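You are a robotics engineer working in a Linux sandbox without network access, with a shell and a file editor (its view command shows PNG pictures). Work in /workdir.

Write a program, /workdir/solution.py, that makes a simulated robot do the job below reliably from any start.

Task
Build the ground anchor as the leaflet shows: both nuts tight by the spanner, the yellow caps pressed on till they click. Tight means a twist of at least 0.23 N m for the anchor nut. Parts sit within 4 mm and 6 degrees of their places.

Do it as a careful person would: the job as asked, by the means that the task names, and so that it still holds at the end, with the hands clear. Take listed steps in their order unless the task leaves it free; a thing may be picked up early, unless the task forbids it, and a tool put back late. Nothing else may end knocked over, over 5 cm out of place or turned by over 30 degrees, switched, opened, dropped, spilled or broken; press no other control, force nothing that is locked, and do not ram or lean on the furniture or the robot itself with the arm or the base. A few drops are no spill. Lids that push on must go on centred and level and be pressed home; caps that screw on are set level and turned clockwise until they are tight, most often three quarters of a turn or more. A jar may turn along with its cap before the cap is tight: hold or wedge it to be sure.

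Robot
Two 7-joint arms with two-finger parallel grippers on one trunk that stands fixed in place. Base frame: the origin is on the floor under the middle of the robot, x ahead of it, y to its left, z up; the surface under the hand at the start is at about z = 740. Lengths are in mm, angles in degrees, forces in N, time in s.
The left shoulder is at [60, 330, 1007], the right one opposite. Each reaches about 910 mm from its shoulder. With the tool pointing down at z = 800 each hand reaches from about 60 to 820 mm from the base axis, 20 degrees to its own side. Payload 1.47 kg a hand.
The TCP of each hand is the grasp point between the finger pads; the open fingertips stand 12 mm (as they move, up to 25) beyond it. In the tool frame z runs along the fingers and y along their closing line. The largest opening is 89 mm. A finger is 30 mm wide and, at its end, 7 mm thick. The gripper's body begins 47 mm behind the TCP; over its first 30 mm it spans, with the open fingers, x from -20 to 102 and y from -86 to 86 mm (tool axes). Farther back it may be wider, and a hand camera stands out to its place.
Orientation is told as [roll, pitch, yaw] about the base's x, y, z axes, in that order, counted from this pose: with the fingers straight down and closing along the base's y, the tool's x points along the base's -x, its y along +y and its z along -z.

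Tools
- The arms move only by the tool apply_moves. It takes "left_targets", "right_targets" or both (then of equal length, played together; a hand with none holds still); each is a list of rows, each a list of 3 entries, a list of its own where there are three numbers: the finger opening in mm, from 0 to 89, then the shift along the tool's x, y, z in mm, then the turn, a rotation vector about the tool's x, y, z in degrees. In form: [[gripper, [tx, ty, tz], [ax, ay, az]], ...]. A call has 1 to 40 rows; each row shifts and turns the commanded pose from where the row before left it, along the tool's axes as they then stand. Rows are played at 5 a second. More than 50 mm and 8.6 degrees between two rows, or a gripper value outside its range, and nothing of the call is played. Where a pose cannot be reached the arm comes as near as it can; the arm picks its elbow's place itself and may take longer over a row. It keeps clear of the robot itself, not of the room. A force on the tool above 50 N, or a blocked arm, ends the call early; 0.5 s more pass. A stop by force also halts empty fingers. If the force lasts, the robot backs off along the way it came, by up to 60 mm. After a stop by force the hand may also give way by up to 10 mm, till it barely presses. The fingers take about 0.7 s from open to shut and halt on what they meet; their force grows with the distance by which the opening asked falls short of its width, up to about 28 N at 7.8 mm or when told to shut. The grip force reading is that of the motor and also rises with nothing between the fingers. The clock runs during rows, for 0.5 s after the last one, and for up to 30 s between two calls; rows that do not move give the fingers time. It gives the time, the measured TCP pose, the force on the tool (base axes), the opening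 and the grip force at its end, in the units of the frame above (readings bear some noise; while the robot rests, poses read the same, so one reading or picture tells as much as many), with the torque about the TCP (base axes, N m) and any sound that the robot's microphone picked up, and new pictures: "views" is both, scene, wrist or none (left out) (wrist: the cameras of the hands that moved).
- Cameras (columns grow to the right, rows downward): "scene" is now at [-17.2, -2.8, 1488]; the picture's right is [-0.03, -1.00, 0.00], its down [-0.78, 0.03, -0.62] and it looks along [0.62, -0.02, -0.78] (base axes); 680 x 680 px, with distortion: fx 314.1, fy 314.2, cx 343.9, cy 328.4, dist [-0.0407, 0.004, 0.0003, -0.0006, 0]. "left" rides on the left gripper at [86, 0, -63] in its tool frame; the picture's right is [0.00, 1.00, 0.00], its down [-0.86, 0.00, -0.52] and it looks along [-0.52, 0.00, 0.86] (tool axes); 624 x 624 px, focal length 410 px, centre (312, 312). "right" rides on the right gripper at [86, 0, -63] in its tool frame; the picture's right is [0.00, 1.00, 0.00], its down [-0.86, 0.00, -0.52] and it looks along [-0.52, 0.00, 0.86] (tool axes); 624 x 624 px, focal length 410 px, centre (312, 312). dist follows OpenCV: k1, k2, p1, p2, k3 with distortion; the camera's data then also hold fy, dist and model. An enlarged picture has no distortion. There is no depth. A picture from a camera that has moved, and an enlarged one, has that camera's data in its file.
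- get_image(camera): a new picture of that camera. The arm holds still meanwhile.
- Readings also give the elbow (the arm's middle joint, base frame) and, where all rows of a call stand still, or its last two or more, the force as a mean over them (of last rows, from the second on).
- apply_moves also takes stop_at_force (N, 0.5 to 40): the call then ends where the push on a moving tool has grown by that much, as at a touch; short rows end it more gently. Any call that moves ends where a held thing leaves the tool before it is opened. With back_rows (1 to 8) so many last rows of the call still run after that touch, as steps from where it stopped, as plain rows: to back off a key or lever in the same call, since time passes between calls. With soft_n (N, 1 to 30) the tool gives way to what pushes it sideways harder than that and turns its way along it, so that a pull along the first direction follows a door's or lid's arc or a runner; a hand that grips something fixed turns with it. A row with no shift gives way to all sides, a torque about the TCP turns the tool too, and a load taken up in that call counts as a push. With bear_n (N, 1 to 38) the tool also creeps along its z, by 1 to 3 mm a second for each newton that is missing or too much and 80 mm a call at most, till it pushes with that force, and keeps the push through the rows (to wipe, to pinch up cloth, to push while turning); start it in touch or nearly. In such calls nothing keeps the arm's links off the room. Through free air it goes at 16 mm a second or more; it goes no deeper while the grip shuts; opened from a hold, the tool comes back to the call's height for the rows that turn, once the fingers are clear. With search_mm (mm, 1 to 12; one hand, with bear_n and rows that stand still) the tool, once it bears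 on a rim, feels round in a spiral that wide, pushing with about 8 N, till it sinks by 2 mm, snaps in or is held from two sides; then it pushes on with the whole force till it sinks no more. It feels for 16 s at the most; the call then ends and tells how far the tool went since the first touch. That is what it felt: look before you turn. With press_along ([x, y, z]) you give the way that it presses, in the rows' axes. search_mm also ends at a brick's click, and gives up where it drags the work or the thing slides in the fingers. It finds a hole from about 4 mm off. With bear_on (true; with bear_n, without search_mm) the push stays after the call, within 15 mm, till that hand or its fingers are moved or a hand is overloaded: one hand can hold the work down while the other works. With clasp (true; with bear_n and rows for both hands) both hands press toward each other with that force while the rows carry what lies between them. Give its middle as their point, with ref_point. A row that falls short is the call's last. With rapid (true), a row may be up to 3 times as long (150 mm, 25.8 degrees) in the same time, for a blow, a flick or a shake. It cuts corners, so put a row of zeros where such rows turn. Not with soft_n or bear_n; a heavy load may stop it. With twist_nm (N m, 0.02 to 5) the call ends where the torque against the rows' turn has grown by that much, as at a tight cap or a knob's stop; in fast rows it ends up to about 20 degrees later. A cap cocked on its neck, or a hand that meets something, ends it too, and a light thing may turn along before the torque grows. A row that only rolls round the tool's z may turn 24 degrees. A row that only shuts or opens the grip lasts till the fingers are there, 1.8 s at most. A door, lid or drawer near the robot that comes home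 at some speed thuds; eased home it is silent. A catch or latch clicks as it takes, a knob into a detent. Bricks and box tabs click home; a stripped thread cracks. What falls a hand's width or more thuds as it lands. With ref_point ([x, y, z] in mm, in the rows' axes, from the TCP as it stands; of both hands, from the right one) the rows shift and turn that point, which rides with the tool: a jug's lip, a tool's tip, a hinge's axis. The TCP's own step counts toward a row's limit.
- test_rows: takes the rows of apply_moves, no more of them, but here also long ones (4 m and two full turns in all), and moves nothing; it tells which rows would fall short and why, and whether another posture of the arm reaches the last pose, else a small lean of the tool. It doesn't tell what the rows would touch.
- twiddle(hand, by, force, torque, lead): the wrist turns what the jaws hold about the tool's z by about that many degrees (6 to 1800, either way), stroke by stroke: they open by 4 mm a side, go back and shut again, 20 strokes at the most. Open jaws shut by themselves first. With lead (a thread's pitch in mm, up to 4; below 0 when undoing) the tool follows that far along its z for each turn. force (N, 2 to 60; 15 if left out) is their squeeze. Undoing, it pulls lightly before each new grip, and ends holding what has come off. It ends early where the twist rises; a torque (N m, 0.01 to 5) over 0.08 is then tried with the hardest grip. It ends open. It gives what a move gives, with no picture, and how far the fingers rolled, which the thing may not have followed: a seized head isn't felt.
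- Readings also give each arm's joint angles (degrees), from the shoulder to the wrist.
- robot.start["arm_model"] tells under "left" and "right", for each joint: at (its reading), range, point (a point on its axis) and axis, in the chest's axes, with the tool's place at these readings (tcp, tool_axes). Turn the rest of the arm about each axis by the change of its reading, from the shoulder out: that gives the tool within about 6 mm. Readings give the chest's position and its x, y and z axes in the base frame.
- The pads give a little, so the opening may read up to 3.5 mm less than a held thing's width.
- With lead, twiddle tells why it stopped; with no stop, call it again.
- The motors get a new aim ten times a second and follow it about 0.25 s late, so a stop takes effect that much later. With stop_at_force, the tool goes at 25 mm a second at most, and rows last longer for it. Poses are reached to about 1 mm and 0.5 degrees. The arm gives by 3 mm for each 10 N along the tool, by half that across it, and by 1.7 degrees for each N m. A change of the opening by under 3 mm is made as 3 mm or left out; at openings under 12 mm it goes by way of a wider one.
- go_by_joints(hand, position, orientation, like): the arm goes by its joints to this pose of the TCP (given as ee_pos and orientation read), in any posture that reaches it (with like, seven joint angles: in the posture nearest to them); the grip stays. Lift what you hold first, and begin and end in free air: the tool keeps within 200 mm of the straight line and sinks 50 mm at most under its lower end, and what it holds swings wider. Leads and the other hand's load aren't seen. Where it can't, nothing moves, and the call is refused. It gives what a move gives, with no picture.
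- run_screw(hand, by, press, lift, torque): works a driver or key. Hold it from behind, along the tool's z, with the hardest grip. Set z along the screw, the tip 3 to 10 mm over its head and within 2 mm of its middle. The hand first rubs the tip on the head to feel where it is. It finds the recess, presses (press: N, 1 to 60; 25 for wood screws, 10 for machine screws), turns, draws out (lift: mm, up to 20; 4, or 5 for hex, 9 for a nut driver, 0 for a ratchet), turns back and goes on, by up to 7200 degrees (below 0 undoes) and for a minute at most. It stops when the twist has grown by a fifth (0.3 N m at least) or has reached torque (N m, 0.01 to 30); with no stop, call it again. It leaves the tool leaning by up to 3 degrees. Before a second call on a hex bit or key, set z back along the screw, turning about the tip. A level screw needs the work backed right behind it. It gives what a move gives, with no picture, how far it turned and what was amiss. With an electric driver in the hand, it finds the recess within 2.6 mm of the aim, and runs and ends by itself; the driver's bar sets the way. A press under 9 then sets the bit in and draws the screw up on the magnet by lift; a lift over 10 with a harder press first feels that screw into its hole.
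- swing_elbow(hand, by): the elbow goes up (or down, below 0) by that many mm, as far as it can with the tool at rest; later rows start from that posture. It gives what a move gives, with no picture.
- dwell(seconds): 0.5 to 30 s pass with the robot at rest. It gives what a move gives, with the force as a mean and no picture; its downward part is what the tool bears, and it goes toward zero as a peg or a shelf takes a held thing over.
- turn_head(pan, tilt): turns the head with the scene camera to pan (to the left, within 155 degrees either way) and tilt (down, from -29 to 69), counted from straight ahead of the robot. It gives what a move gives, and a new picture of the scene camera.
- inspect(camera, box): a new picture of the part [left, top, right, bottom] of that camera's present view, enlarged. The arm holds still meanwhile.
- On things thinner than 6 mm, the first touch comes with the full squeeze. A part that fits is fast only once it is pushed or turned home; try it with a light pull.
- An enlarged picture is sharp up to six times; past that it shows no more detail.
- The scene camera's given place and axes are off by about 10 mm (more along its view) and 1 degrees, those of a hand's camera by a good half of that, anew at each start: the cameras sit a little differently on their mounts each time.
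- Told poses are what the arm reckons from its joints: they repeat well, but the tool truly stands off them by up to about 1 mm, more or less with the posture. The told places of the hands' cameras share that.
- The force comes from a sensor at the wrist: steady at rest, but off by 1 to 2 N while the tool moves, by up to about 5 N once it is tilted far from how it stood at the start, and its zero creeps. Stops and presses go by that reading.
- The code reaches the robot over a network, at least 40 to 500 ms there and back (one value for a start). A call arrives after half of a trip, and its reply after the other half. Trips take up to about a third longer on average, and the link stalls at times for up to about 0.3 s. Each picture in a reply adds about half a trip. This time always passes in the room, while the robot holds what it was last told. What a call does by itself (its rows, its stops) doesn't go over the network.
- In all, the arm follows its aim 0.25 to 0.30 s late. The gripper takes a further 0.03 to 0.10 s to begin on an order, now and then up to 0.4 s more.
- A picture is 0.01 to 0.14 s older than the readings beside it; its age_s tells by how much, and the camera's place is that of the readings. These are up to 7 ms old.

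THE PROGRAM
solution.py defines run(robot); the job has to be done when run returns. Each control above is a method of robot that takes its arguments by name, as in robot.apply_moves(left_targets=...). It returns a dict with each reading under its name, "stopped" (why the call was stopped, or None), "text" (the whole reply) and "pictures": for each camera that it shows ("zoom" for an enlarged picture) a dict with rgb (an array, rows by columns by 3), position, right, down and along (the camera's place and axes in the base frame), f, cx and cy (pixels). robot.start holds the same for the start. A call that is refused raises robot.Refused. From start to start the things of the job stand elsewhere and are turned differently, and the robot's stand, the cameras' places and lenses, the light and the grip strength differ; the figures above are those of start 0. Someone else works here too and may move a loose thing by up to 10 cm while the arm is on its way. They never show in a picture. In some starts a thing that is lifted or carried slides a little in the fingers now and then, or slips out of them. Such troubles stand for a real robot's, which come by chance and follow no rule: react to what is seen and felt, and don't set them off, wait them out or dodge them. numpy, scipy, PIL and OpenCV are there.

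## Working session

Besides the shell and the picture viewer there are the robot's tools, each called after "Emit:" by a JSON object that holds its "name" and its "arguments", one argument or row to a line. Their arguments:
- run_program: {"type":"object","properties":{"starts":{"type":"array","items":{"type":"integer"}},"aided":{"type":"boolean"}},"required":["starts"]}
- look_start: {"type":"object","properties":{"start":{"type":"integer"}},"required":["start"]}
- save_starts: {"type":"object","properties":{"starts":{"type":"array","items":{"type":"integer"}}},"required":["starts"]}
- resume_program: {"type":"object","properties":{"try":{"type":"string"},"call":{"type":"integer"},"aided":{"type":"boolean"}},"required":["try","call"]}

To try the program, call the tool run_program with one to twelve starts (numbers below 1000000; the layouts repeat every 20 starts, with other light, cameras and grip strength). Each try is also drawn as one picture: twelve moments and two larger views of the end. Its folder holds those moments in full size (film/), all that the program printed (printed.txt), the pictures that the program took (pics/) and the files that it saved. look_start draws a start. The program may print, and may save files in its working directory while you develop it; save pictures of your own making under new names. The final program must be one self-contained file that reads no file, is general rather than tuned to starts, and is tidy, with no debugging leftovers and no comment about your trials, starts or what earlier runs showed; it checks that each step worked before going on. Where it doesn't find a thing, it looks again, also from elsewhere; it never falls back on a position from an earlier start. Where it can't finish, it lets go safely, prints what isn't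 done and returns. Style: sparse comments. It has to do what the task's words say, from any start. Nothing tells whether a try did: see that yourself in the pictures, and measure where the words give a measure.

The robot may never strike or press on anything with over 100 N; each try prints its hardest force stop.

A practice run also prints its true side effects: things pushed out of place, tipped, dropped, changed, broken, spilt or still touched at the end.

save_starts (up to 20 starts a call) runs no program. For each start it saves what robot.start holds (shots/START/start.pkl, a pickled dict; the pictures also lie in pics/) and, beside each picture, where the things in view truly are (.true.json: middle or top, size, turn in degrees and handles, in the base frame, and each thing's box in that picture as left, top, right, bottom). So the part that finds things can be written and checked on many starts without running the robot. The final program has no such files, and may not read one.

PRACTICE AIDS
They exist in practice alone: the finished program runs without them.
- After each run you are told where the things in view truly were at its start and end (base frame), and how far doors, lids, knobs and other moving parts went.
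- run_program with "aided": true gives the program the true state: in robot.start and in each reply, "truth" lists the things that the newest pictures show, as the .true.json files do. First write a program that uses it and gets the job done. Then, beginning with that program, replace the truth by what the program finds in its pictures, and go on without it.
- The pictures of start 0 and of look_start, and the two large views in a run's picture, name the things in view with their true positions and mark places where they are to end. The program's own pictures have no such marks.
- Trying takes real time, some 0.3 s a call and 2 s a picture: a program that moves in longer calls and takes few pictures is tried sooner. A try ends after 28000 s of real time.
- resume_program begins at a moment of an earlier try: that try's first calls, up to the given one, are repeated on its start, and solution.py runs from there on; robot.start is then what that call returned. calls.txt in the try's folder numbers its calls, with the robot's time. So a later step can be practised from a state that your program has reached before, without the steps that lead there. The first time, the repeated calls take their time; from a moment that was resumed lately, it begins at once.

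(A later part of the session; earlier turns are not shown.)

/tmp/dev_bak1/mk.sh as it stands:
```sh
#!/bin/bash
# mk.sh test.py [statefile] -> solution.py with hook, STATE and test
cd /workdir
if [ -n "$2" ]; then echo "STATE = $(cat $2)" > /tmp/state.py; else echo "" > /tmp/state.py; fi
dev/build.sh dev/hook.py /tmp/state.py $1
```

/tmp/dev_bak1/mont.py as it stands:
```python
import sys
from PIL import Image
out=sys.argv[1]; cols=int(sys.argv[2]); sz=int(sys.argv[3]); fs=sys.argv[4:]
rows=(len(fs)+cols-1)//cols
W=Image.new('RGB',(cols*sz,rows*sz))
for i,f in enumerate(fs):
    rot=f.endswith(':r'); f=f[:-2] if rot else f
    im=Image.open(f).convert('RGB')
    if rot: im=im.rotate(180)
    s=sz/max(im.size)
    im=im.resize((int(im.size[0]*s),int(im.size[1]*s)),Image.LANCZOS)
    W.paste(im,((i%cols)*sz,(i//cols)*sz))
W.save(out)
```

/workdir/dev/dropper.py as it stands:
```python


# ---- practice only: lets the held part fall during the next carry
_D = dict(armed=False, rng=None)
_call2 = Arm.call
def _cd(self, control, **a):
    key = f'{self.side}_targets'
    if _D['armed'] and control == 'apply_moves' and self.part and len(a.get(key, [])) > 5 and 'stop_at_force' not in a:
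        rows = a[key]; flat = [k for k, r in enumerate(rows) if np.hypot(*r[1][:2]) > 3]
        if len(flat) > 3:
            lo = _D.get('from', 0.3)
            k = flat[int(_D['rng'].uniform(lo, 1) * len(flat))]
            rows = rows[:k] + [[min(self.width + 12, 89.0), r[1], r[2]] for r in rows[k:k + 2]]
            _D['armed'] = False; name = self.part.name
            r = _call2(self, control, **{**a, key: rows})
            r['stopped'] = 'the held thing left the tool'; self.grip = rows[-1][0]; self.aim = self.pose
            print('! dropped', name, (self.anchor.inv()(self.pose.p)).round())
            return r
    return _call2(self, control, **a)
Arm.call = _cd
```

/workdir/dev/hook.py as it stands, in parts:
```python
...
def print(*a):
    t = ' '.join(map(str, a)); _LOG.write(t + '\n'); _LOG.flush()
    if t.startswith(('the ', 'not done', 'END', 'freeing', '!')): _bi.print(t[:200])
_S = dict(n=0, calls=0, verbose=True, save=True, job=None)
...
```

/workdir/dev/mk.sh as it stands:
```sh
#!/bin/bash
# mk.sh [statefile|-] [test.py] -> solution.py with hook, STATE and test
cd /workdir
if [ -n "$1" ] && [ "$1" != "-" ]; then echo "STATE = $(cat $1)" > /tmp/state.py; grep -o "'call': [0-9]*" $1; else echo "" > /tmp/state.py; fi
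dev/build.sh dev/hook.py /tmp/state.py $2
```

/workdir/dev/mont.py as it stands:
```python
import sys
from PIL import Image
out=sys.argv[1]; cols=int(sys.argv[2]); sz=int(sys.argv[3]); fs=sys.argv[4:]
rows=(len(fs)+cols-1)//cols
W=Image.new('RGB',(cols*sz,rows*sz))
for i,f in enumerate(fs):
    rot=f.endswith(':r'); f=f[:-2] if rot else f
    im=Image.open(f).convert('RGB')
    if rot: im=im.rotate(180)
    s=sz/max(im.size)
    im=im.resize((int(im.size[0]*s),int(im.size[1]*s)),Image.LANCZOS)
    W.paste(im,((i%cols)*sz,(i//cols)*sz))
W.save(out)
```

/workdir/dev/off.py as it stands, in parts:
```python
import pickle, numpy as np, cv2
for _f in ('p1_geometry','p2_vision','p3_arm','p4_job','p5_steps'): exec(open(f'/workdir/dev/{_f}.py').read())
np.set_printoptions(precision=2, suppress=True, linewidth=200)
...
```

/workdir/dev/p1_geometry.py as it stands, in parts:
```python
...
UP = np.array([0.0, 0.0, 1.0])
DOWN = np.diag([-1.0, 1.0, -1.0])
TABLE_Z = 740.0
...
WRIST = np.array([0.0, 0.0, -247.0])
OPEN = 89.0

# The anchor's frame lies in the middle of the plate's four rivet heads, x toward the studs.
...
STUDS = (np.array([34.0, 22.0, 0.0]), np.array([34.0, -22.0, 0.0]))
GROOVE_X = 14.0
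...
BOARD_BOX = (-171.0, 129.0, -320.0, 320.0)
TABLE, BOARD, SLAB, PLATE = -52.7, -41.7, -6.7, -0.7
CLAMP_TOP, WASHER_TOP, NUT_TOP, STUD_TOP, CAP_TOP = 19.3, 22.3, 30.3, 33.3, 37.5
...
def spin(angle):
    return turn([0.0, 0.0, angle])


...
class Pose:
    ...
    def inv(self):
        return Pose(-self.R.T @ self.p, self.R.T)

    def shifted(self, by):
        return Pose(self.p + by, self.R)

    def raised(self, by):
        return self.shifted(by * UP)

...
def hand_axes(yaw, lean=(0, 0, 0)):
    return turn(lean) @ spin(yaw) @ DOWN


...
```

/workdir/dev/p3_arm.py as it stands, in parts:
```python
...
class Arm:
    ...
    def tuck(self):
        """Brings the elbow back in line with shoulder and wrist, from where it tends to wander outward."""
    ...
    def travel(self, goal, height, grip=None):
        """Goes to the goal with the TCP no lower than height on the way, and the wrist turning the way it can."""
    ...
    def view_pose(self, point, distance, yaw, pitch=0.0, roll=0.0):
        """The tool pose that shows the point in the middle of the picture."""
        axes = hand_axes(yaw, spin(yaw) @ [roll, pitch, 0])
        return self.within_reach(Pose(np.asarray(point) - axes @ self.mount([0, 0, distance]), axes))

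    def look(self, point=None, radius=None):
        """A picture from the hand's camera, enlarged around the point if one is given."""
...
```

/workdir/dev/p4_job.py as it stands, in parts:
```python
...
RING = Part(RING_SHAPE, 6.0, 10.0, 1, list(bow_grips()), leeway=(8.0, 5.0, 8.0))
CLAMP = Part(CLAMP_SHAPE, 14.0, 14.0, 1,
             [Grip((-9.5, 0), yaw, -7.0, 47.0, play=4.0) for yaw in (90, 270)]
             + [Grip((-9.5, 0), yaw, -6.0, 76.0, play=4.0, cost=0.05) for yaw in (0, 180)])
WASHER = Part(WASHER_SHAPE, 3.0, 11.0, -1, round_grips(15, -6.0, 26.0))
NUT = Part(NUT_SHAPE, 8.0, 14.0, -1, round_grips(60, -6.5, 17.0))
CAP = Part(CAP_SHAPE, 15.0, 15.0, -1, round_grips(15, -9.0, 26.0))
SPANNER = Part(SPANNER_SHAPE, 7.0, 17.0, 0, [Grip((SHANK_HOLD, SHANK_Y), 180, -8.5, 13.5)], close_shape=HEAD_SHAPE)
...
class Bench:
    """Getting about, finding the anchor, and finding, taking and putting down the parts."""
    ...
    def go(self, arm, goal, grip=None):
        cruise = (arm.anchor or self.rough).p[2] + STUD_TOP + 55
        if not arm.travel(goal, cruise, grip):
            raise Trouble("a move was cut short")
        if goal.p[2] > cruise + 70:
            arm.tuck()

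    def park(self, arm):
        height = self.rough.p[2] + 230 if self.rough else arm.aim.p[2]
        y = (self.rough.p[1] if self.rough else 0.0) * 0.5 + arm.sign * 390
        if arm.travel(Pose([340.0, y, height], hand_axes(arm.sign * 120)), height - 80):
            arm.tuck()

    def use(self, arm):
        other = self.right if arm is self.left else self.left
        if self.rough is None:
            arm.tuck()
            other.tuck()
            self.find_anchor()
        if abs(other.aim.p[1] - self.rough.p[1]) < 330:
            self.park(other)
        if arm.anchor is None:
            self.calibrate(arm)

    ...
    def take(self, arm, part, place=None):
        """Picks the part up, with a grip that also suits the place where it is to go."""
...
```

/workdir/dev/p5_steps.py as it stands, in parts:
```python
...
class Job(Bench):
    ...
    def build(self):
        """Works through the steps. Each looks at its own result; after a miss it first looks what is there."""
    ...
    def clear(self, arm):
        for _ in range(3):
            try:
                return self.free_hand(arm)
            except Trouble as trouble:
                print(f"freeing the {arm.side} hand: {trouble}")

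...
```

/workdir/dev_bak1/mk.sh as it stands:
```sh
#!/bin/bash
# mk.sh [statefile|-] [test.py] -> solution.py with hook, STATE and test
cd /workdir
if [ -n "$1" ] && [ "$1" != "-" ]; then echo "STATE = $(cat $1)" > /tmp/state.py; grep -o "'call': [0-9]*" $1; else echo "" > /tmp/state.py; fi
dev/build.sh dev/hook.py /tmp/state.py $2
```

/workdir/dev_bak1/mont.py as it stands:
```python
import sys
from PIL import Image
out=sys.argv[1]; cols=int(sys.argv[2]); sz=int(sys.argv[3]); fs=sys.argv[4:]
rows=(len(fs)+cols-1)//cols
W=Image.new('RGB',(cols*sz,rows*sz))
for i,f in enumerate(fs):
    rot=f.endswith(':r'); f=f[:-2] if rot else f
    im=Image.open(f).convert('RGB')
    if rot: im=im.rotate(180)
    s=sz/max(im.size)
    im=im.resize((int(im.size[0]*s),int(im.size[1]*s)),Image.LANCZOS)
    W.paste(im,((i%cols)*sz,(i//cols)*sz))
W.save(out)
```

Emit:
{"name": "run_program", "arguments": {
  "starts": [21,22,28,33,34,35,36,37]
}}

```text
start 21: the program ran to its end; ended at 512 s after 254 calls; force stops 0; side effects: none; picture: runs/024_start21/film.png
truly, at the start (base frame, mm): anchor ring middle [507.0, 201.0, 761.0], turned 170.0 degrees; ring clamp middle [376.0, 186.0, 758.0], turned 55.0 degrees; thick washer middle [530.0, -145.0, 760.0], turned -90.0 degrees; thick washer middle [530.0, -215.0, 760.0], turned -90.0 degrees; anchor nut middle [460.0, -145.0, 761.0], turned -90.0 degrees; nut cap middle [415.0, -142.0, 759.0], turned 130.0 degrees; anchor nut middle [460.0, -215.0, 761.0], turned -90.0 degrees; nut cap middle [389.0, -194.0, 759.0], turned -78.0 degrees; anchor slab middle [462.0, 20.0, 789.0], turned -90.0 degrees; ground anchor board middle [440.0, 20.0, 752.0], turned -90.0 degrees; fitting spanner middle [330.0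, -11.0, 764.0], turned -90.0 degrees; anchor leaflet middle [746.0, 18.0, 873.0], turned -83.0 degrees
truly, at the end (base frame, mm): anchor ring middle [444.0, 21.0, 799.0], turned -90.0 degrees; ring clamp middle [449.0, 128.0, 785.0], turned -64.0 degrees; thick washer middle [627.0, 75.0, 741.0], turned 170.0 degrees; thick washer middle [510.0, -136.0, 752.0], turned -122.0 degrees; anchor nut middle [457.0, -6.0, 800.0], turned -71.0 degrees; nut cap middle [437.0, 28.0, 801.0], turned 106.0 degrees; anchor nut middle [472.0, -93.0, 755.0], turned -125.0 degrees; nut cap middle [452.0, -104.0, 759.0], turned -37.0 degrees; anchor slab middle [462.0, 20.0, 789.0], turned -90.0 degrees; ground anchor board middle [440.0, 20.0, 752.0], turned -90.0 degrees; fitting spanner middle [330.0, -11.0, 764.0], turned -90.0 degrees; anchor leaflet middle [746.0, 18.0, 873.0], turned -83.0 degrees
the clamp put on: a move was cut short
the clamp put on: no clamp could be picked up
the clamp put on: no clamp could be picked up
the clamp put on: no clamp could be picked up
the clamp put on: no clamp could be picked up
the clamp put on: no clamp could be picked up
! dropped washer [20. 23. 69.]
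! dropped washer [  45. -129.   88.]
! dropped nut [20. 23. 88.]
! dropped nut [ 15. -76.  88.]
! dropped cap [34.  4. 82.]
! dropped cap [  8. -84.  88.]
[ WARN:0@442.083] global loadsave.cpp:1063 imwrite_ Unsupported depth image for selected encoder is fallbacked to CV_8U.

start 22: the program ran to its end; ended at 287 s after 145 calls; force stops 0; side effects: none; picture: runs/024_start22/film.png
truly, at the start (base frame, mm): anchor ring middle [457.0, 196.0, 763.0], turned -162.0 degrees; ring clamp middle [355.0, 230.0, 758.0], turned -90.0 degrees; thick washer middle [480.0, -145.0, 760.0], turned -90.0 degrees; thick washer middle [480.0, -215.0, 760.0], turned -90.0 degrees; anchor nut middle [410.0, -145.0, 761.0], turned -90.0 degrees; nut cap middle [340.0, -145.0, 759.0], turned -90.0 degrees; anchor nut middle [410.0, -215.0, 761.0], turned -90.0 degrees; nut cap middle [340.0, -215.0, 759.0], turned -90.0 degrees; anchor slab middle [413.0, 20.0, 789.0], turned -90.0 degrees; ground anchor board middle [390.0, 20.0, 752.0], turned -90.0 degrees; fitting spanner middle [280.0, -11.0, 764.0], turned -90.0 degrees; anchor leaflet middle [712.0, 26.0, 873.0], turned -98.0 degrees
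truly, at the end (base frame, mm): anchor ring middle [394.0, 19.0, 799.0], turned -90.0 degrees; ring clamp middle [435.0, 20.0, 805.0], turned -90.0 degrees; thick washer middle [516.0, -122.0, 752.0], turned -102.0 degrees; thick washer middle [455.0, -106.0, 752.0], turned -127.0 degrees; anchor nut middle [457.0, -68.0, 791.0], turned -78.0 degrees; nut cap middle [376.0, 16.0, 808.0], turned -37.0 degrees; anchor nut middle [431.0, -122.0, 755.0], turned -114.0 degrees; nut cap middle [376.0, -149.0, 759.0], turned -66.0 degrees; anchor slab middle [412.0, 20.0, 789.0], turned -90.0 degrees; ground anchor board middle [390.0, 20.0, 752.0], turned -90.0 degrees; fitting spanner middle [280.0, -11.0, 764.0], turned -90.0 degrees; anchor leaflet middle [712.0, 26.0, 873.0], turned -98.0 degrees
! dropped washer [ 44. -71.  89.]
! dropped washer [ 35. -86.  89.]
! dropped nut [20. 23. 88.]
! dropped nut [ 18. -49.  89.]
! dropped cap [35.  4. 81.]
! dropped cap [ -18. -137.   89.]
[ WARN:0@232.246] global loadsave.cpp:1063 imwrite_ Unsupported depth image for selected encoder is fallbacked to CV_8U.

start 28: the program ran to its end; ended at 280 s after 149 calls; force stops 0; side effects: none; picture: runs/024_start28/film.png
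truly, at the start (base frame, mm): anchor ring middle [484.0, 231.0, 765.0], turned 51.0 degrees; ring clamp middle [346.0, 175.0, 758.0], turned -146.0 degrees; thick washer middle [480.0, -145.0, 760.0], turned -90.0 degrees; thick washer middle [480.0, -215.0, 760.0], turned -90.0 degrees; anchor nut middle [410.0, -145.0, 761.0], turned -90.0 degrees; nut cap middle [341.0, -124.0, 759.0], turned 113.0 degrees; anchor nut middle [410.0, -215.0, 761.0], turned -90.0 degrees; nut cap middle [340.0, -215.0, 759.0], turned -90.0 degrees; anchor slab middle [412.0, 20.0, 789.0], turned -90.0 degrees; ground anchor board middle [390.0, 20.0, 752.0], turned -90.0 degrees; fitting spanner middle [280.0, -11.0, 764.0], turned -90.0 degrees; anchor leaflet middle [696.0, -36.0, 873.0], turned -90.0 degrees
truly, at the end (base frame, mm): anchor ring middle [393.0, 21.0, 799.0], turned -89.0 degrees; ring clamp middle [436.0, 20.0, 805.0], turned -90.0 degrees; thick washer middle [445.0, -114.0, 752.0], turned -178.0 degrees; thick washer middle [465.0, -132.0, 763.0], turned -58.0 degrees; anchor nut middle [424.0, -10.0, 816.0], turned -91.0 degrees; nut cap middle [341.0, -124.0, 759.0], turned 113.0 degrees; anchor nut middle [422.0, -97.0, 755.0], turned -121.0 degrees; nut cap middle [396.0, -89.0, 759.0], turned -46.0 degrees; anchor slab middle [412.0, 20.0, 789.0], turned -90.0 degrees; ground anchor board middle [390.0, 20.0, 752.0], turned -90.0 degrees; fitting spanner middle [280.0, -11.0, 764.0], turned -90.0 degrees; anchor leaflet middle [696.0, -36.0, 873.0], turned -90.0 degrees
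! dropped washer [ 35. -34.  89.]
! dropped washer [  44. -129.   88.]
! dropped nut [20. 22. 88.]
! dropped nut [ 15. -75.  88.]
! dropped cap [  3. -68.  89.]
[ WARN:0@219.900] global loadsave.cpp:1063 imwrite_ Unsupported depth image for selected encoder is fallbacked to CV_8U.

start 33: the program ran to its end; ended at 298 s after 145 calls; force stops 0; side effects: none; picture: runs/024_start33/film.png
truly, at the start (base frame, mm): anchor ring middle [445.0, 194.0, 761.0], turned -102.0 degrees; ring clamp middle [355.0, 230.0, 758.0], turned -90.0 degrees; thick washer middle [480.0, -145.0, 760.0], turned -90.0 degrees; thick washer middle [480.0, -215.0, 760.0], turned -90.0 degrees; anchor nut middle [410.0, -145.0, 761.0], turned -90.0 degrees; nut cap middle [364.0, -154.0, 759.0], turned -54.0 degrees; anchor nut middle [410.0, -215.0, 761.0], turned -90.0 degrees; nut cap middle [340.0, -215.0, 759.0], turned -90.0 degrees; anchor slab middle [412.0, 20.0, 789.0], turned -90.0 degrees; ground anchor board middle [390.0, 20.0, 752.0], turned -90.0 degrees; fitting spanner middle [280.0, -11.0, 764.0], turned -90.0 degrees; anchor leaflet middle [706.0, 89.0, 873.0], turned -93.0 degrees
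truly, at the end (base frame, mm): anchor ring middle [394.0, 20.0, 799.0], turned -90.0 degrees; ring clamp middle [436.0, 20.0, 805.0], turned -90.0 degrees; thick washer middle [435.0, -84.0, 761.0], turned -166.0 degrees; thick washer middle [480.0, -215.0, 760.0], turned -90.0 degrees; anchor nut middle [424.0, -18.0, 816.0], turned -131.0 degrees; nut cap middle [438.0, -114.0, 761.0], turned 27.0 degrees; anchor nut middle [418.0, -121.0, 755.0], turned -114.0 degrees; nut cap middle [412.0, -97.0, 759.0], turned 23.0 degrees; anchor slab middle [412.0, 20.0, 789.0], turned -90.0 degrees; ground anchor board middle [390.0, 20.0, 752.0], turned -90.0 degrees; fitting spanner middle [280.0, -11.0, 764.0], turned -90.0 degrees; anchor leaflet middle [706.0, 89.0, 873.0], turned -93.0 degrees
! dropped washer [25.  3. 88.]
! dropped washer [ 20. -22.  72.]
! dropped nut [18. -2. 88.]
! dropped nut [  13. -101.   88.]
! dropped cap [ 22. -23.  87.]
! dropped cap [ 34. -41.  88.]
[ WARN:0@243.565] global loadsave.cpp:1063 imwrite_ Unsupported depth image for selected encoder is fallbacked to CV_8U.

start 34: the program ran to its end; ended at 353 s after 156 calls; force stops 0; side effects: none; picture: runs/024_start34/film.png
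truly, at the start (base frame, mm): anchor ring middle [488.0, 255.0, 761.0], turned -173.0 degrees; ring clamp middle [345.0, 254.0, 758.0], turned 76.0 degrees; thick washer middle [480.0, -95.0, 760.0], turned -90.0 degrees; thick washer middle [480.0, -165.0, 760.0], turned -90.0 degrees; anchor nut middle [410.0, -95.0, 761.0], turned -90.0 degrees; nut cap middle [345.0, -62.0, 759.0], turned 118.0 degrees; anchor nut middle [410.0, -165.0, 761.0], turned -90.0 degrees; nut cap middle [364.0, -174.0, 759.0], turned 150.0 degrees; anchor slab middle [412.0, 70.0, 789.0], turned -90.0 degrees; ground anchor board middle [390.0, 70.0, 752.0], turned -90.0 degrees; fitting spanner middle [280.0, 39.0, 764.0], turned -90.0 degrees; anchor leaflet middle [698.0, 116.0, 873.0], turned -99.0 degrees
truly, at the end (base frame, mm): anchor ring middle [394.0, 70.0, 799.0], turned -91.0 degrees; ring clamp middle [436.0, 70.0, 805.0], turned -90.0 degrees; thick washer middle [553.0, -44.0, 741.0], turned -118.0 degrees; thick washer middle [446.0, -50.0, 752.0], turned 117.0 degrees; anchor nut middle [427.0, 50.0, 816.0], turned -136.0 degrees; nut cap middle [345.0, -62.0, 759.0], turned 118.0 degrees; anchor nut middle [419.0, -76.0, 755.0], turned -116.0 degrees; nut cap middle [392.0, -91.0, 763.0], turned 168.0 degrees; anchor slab middle [412.0, 70.0, 789.0], turned -90.0 degrees; ground anchor board middle [390.0, 70.0, 752.0], turned -90.0 degrees; fitting spanner middle [280.0, 39.0, 764.0], turned -90.0 degrees; anchor leaflet middle [698.0, 116.0, 873.0], turned -99.0 degrees
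! dropped washer [ 37. -63.  88.]
! dropped washer [ 40. -79.  89.]
! dropped nut [20. 21. 89.]
! dropped nut [  12. -102.   88.]
! dropped cap [  -3. -106.   88.]
[ WARN:0@264.647] global loadsave.cpp:1063 imwrite_ Unsupported depth image for selected encoder is fallbacked to CV_8U.

start 35: the program ran to its end; ended at 307 s after 152 calls; force stops 0; side effects: none; picture: runs/024_start35/film.png
truly, at the start (base frame, mm): anchor ring middle [569.0, 139.0, 765.0], turned 54.0 degrees; ring clamp middle [442.0, 68.0, 758.0], turned 99.0 degrees; thick washer middle [580.0, -245.0, 760.0], turned -90.0 degrees; thick washer middle [580.0, -315.0, 760.0], turned -90.0 degrees; anchor nut middle [510.0, -245.0, 761.0], turned -90.0 degrees; nut cap middle [422.0, -233.0, 759.0], turned 95.0 degrees; anchor nut middle [510.0, -315.0, 761.0], turned -90.0 degrees; nut cap middle [440.0, -315.0, 759.0], turned -90.0 degrees; anchor slab middle [513.0, -80.0, 789.0], turned -90.0 degrees; ground anchor board middle [490.0, -80.0, 752.0], turned -90.0 degrees; fitting spanner middle [381.0, -111.0, 764.0], turned -90.0 degrees; anchor leaflet middle [803.0, 3.0, 873.0], turned -90.0 degrees
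truly, at the end (base frame, mm): anchor ring middle [494.0, -80.0, 799.0], turned -90.0 degrees; ring clamp middle [535.0, -79.0, 805.0], turned -90.0 degrees; thick washer middle [532.0, -71.0, 813.0], turned 31.0 degrees; thick washer middle [512.0, -273.0, 763.0], turned 58.0 degrees; anchor nut middle [529.0, -49.0, 820.0], turned -4.0 degrees; nut cap middle [503.0, -211.0, 759.0], turned 100.0 degrees; anchor nut middle [544.0, -321.0, 755.0], turned -146.0 degrees; nut cap middle [480.0, -227.0, 759.0], turned -56.0 degrees; anchor slab middle [513.0, -80.0, 789.0], turned -90.0 degrees; ground anchor board middle [490.0, -80.0, 752.0], turned -90.0 degrees; fitting spanner middle [381.0, -111.0, 764.0], turned -90.0 degrees; anchor leaflet middle [803.0, 3.0, 873.0], turned -90.0 degrees
! dropped washer [20. 22. 89.]
! dropped washer [ 20. -22.  70.]
! dropped nut [20. 22. 77.]
! dropped nut [ 18. -49.  88.]
! dropped cap [ -19. -115.   89.]
[ WARN:0@237.045] global loadsave.cpp:1063 imwrite_ Unsupported depth image for selected encoder is fallbacked to CV_8U.

start 36: the program ran to its end; ended at 297 s after 165 calls; force stops 0; side effects: none; picture: runs/024_start36/film.png
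truly, at the start (base frame, mm): anchor ring middle [564.0, 180.0, 765.0], turned -90.0 degrees; ring clamp middle [455.0, 180.0, 758.0], turned -90.0 degrees; thick washer middle [580.0, -195.0, 760.0], turned -90.0 degrees; thick washer middle [580.0, -265.0, 760.0], turned -90.0 degrees; anchor nut middle [510.0, -195.0, 761.0], turned -90.0 degrees; nut cap middle [440.0, -195.0, 759.0], turned -90.0 degrees; anchor nut middle [510.0, -265.0, 761.0], turned -90.0 degrees; nut cap middle [456.0, -256.0, 759.0], turned -52.0 degrees; fitting spanner middle [380.0, -61.0, 764.0], turned -90.0 degrees; anchor slab middle [513.0, -30.0, 789.0], turned -90.0 degrees; ground anchor board middle [490.0, -30.0, 752.0], turned -90.0 degrees
truly, at the end (base frame, mm): anchor ring middle [493.0, -30.0, 799.0], turned -90.0 degrees; ring clamp middle [536.0, -31.0, 805.0], turned -90.0 degrees; thick washer middle [553.0, -102.0, 792.0], turned -106.0 degrees; thick washer middle [577.0, -201.0, 761.0], turned 170.0 degrees; anchor nut middle [523.0, -185.0, 755.0], turned 56.0 degrees; nut cap middle [369.0, -222.0, 759.0], turned -88.0 degrees; anchor nut middle [508.0, -172.0, 755.0], turned 13.0 degrees; nut cap middle [566.0, -220.0, 759.0], turned 167.0 degrees; anchor slab middle [513.0, -30.0, 789.0], turned -90.0 degrees; ground anchor board middle [490.0, -30.0, 752.0], turned -90.0 degrees; fitting spanner middle [380.0, -61.0, 764.0], turned -90.0 degrees; anchor leaflet middle [790.0, -95.0, 873.0], turned -86.0 degrees
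! dropped washer [ 35. -35.  88.]
! dropped washer [  44. -128.   89.]
! dropped nut [18. -4. 88.]
! dropped nut [ 14. -74.  88.]
! dropped cap [ 25. -19.  88.]
[ WARN:0@237.066] global loadsave.cpp:1063 imwrite_ Unsupported depth image for selected encoder is fallbacked to CV_8U.

start 37: the program ran to its end; ended at 305 s after 148 calls; force stops 0; side effects: none; picture: runs/024_start37/film.png
truly, at the start (base frame, mm): anchor ring middle [454.0, 212.0, 765.0], turned -80.0 degrees; ring clamp middle [343.0, 193.0, 758.0], turned 104.0 degrees; thick washer middle [480.0, -145.0, 760.0], turned -90.0 degrees; thick washer middle [480.0, -215.0, 760.0], turned -90.0 degrees; anchor nut middle [410.0, -145.0, 761.0], turned -90.0 degrees; nut cap middle [368.0, -148.0, 759.0], turned -11.0 degrees; anchor nut middle [410.0, -215.0, 761.0], turned -90.0 degrees; nut cap middle [340.0, -215.0, 759.0], turned -90.0 degrees; anchor slab middle [412.0, 20.0, 789.0], turned -90.0 degrees; ground anchor board middle [390.0, 20.0, 752.0], turned -90.0 degrees; fitting spanner middle [280.0, -11.0, 764.0], turned -90.0 degrees; anchor leaflet middle [682.0, 14.0, 873.0], turned -88.0 degrees
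truly, at the end (base frame, mm): anchor ring middle [394.0, 19.0, 799.0], turned -90.0 degrees; ring clamp middle [435.0, 21.0, 805.0], turned -90.0 degrees; thick washer middle [450.0, -89.0, 763.0], turned 71.0 degrees; thick washer middle [426.0, -124.0, 752.0], turned 41.0 degrees; anchor nut middle [416.0, -85.0, 755.0], turned -110.0 degrees; nut cap middle [522.0, -169.0, 759.0], turned -52.0 degrees; anchor nut middle [411.0, -104.0, 755.0], turned -135.0 degrees; nut cap middle [400.0, 9.0, 806.0], turned 176.0 degrees; anchor slab middle [412.0, 20.0, 789.0], turned -90.0 degrees; ground anchor board middle [390.0, 20.0, 752.0], turned -90.0 degrees; fitting spanner middle [280.0, -11.0, 764.0], turned -90.0 degrees; anchor leaflet middle [682.0, 14.0, 873.0], turned -88.0 degrees
! dropped washer [ 45. -71.  88.]
! dropped washer [ 34. -85.  88.]
! dropped nut [ 10. -71.  88.]
! dropped nut [  12. -102.   88.]
! dropped cap [33.  3. 81.]
! dropped cap [ 15. -72.  87.]
[ WARN:0@252.972] global loadsave.cpp:1063 imwrite_ Unsupported depth image for selected encoder is fallbacked to CV_8U.
```

```bash
cd /workdir && python3 dev/mont.py /tmp/m.png 4 440 runs/024_start*/end.jpg; grep -n -B3 -A1 "left the tool" runs/024_start21/log.txt | head -8 | cut -c1-120
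```

```text
35-  #48 t95.1 l apply p[376.8 186.2 780.9] o[-0.1 -0.2 -125.3] F[-0.3 -0.1 0.3] T[0.0 -0.05 -0.01] w54.8/0.1 E[106 308 
36-  #49 t96.8 l apply p[376.7 186.1 780.9] o[-0.1 -0.1 -125.3] F[-0.5 -0.8 0.3] T[0.09 -0.13 -0.03] w46.7/26.3 E[106 30
37-  #50 t97.8 l apply p[376.8 185.6 794.7] o[-0.1 -0.2 -125.3] F[0.0 0.2 -3.3] T[-0.04 -0.01 0.0] w46.7/26.0 E[91 308 1
38:  #51 t102.2 l apply p[463.1 99.9 880.5] o[0.0 -0.2 118.5] F[-0.3 0.0 -0.4] T[-0.01 -0.05 0.0] w36.8/0.0 E[134 299 12
39-the clamp put on: a move was cut short
```

View /tmp/m.png

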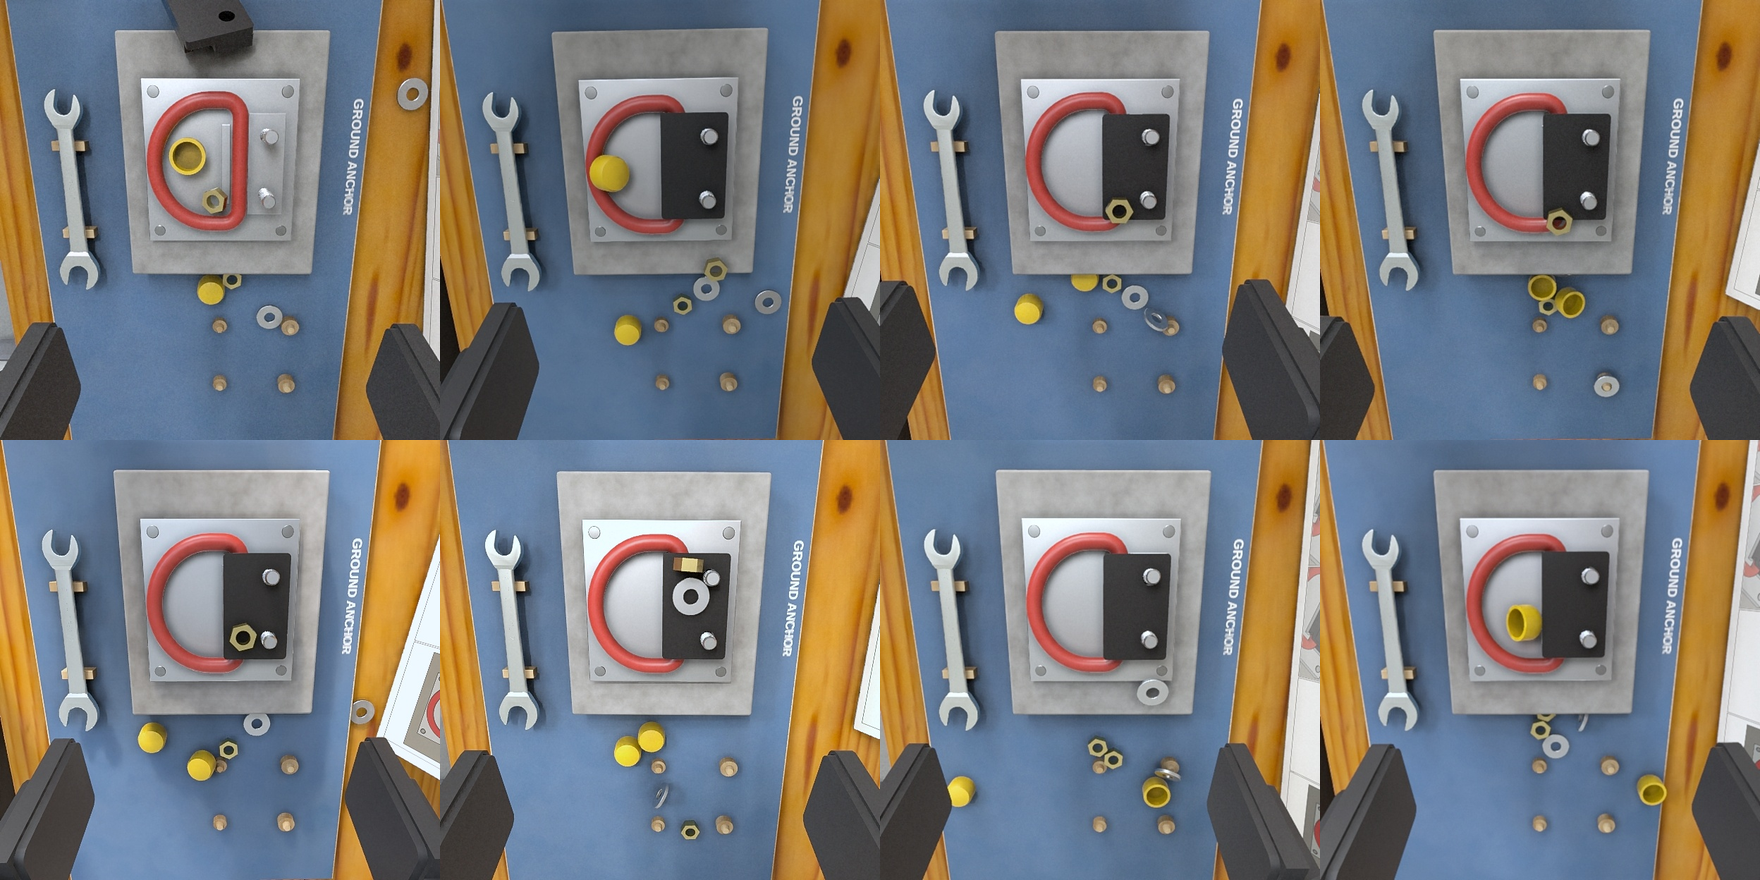

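```bash
cd /workdir && python3 - <<'E'
exec(open('/workdir/dev/ed.py').read()) if False else None
open('/workdir/dev/ed.py','w').write('''def edit(name, *pairs):
    p=f'/workdir/dev/{name}.py'; s=open(p).read()
    for a,b in pairs:
        if isinstance(a,tuple):
            i=s.index(a[0]); j=s.index(a[1],i) if a[1] else len(s); s=s[:i]+b+s[j:]
        else:
            assert s.count(a)==1,(name,a,s.count(a)); s=s.replace(a,b)
    open(p,'w').write(s)
''')
exec(open('/workdir/dev/ed.py').read())
edit('p4_job',
 (('    def park(self, arm):','    def use(self, arm):'),'''    def park(self, arm):
        near = self.rough.p if self.rough else np.array([0.0, 0.0, TABLE_Z - TABLE])
        goal = Pose([340.0, near[1] + arm.sign * 470, near[2] + 230], hand_axes(arm.sign * 150))
        if arm.travel(goal, near[2] + 150, None if arm.part else 20):
            arm.tuck()

    def view(self, arm, point, radius, distance, about, pitch=0.0):
        """Goes to look at the point from one side, keeping clear of what stands behind the board."""
        stand = arm.view_pose(point, distance, arm.anchor.yaw + arm.sign * about, pitch)
        beyond = arm.anchor.inv()(stand(HAND))[:, 0].max() - BOARD_BOX[1] - 25
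        self.go(arm, stand.shifted(-max(beyond, 0.0) * arm.anchor.R[:, 0]), None if arm.part else OPEN)
        return arm.look(point, radius)

'''),
 ('if abs(other.aim.p[1] - self.rough.p[1]) < 330:','if abs(other.aim.p[1] - self.rough.p[1]) < 440:'))
edit('p1_geometry',('OPEN = 89.0\n','HAND = np.array([[x, y, -47.0] for x, half in ((-20, 60), (40, 30), (103, 30)) for y in (-half, 0, half)])\nOPEN = 89.0\n'))
E
cat > dev/t1.py <<'E'


def run(robot):
    j = Job(robot); seed = int(abs(robot.start['left_ee_pos'][1]) * 10); _D['rng'] = np.random.default_rng(seed + 1)
    mode = seed % 3; print('! mode', mode)
    j.steps = j.steps[:mode]; j.build()
    lf = Bench.lies_free
    j.lies_free = lambda part, local: lf(j, part, local) and (part is SPANNER or abs(local.p[1]) > 130)
    j.steps = [('drops',)]
    L, R = j.left, j.right
    todo = [(L, RING, Pose([GROOVE_X, 0, PLATE + 6]), 38), (L, CLAMP, Pose([STUDS[0][0], 0, CLAMP_TOP]), 32)][mode:]
    if mode == 2:
        todo += [(R, p, Pose(s + top * UP), 16) for p, top in ((WASHER, WASHER_TOP), (NUT, NUT_TOP), (CAP, CAP_TOP)) for s in STUDS]
    else:
        todo += [(L, SPANNER, Pose([10, 40, NUT_TOP], spin(25)), 16)]
    for arm, part, place, hover in todo:
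        try:
            j.use(arm); j.take(arm, part, place if part in (RING, CLAMP) else None); _D['armed'] = True
            if part.round: place = Pose(place.p, spin((-90 if part is CAP else 180) + (Pose(R=DOWN) @ arm.held).yaw))
            j.go(arm, (arm.anchor @ place).raised(hover + 12) @ arm.held.inv())
        except Trouble as t:
            pass
        j.clear(arm)
    for spot in [(0, -90)] if mode == 2 else [(0, 90), (-70, 0)]:
        c = arm.anchor([*spot, BOARD + 15]); n = _S['n'] + 1
        for about, d, pitch in ((30, 300, 0), (90, 340, 22), (150, 300, 0), (270, 300, 0)):
            j.view(arm, c, 135, d, about, pitch)
        print('! views', n, spot)
E
cat dev/dropper.py dev/t1.py > /tmp/t.py; dev/mk.sh - /tmp/t.py
```

```text
(no output)
```

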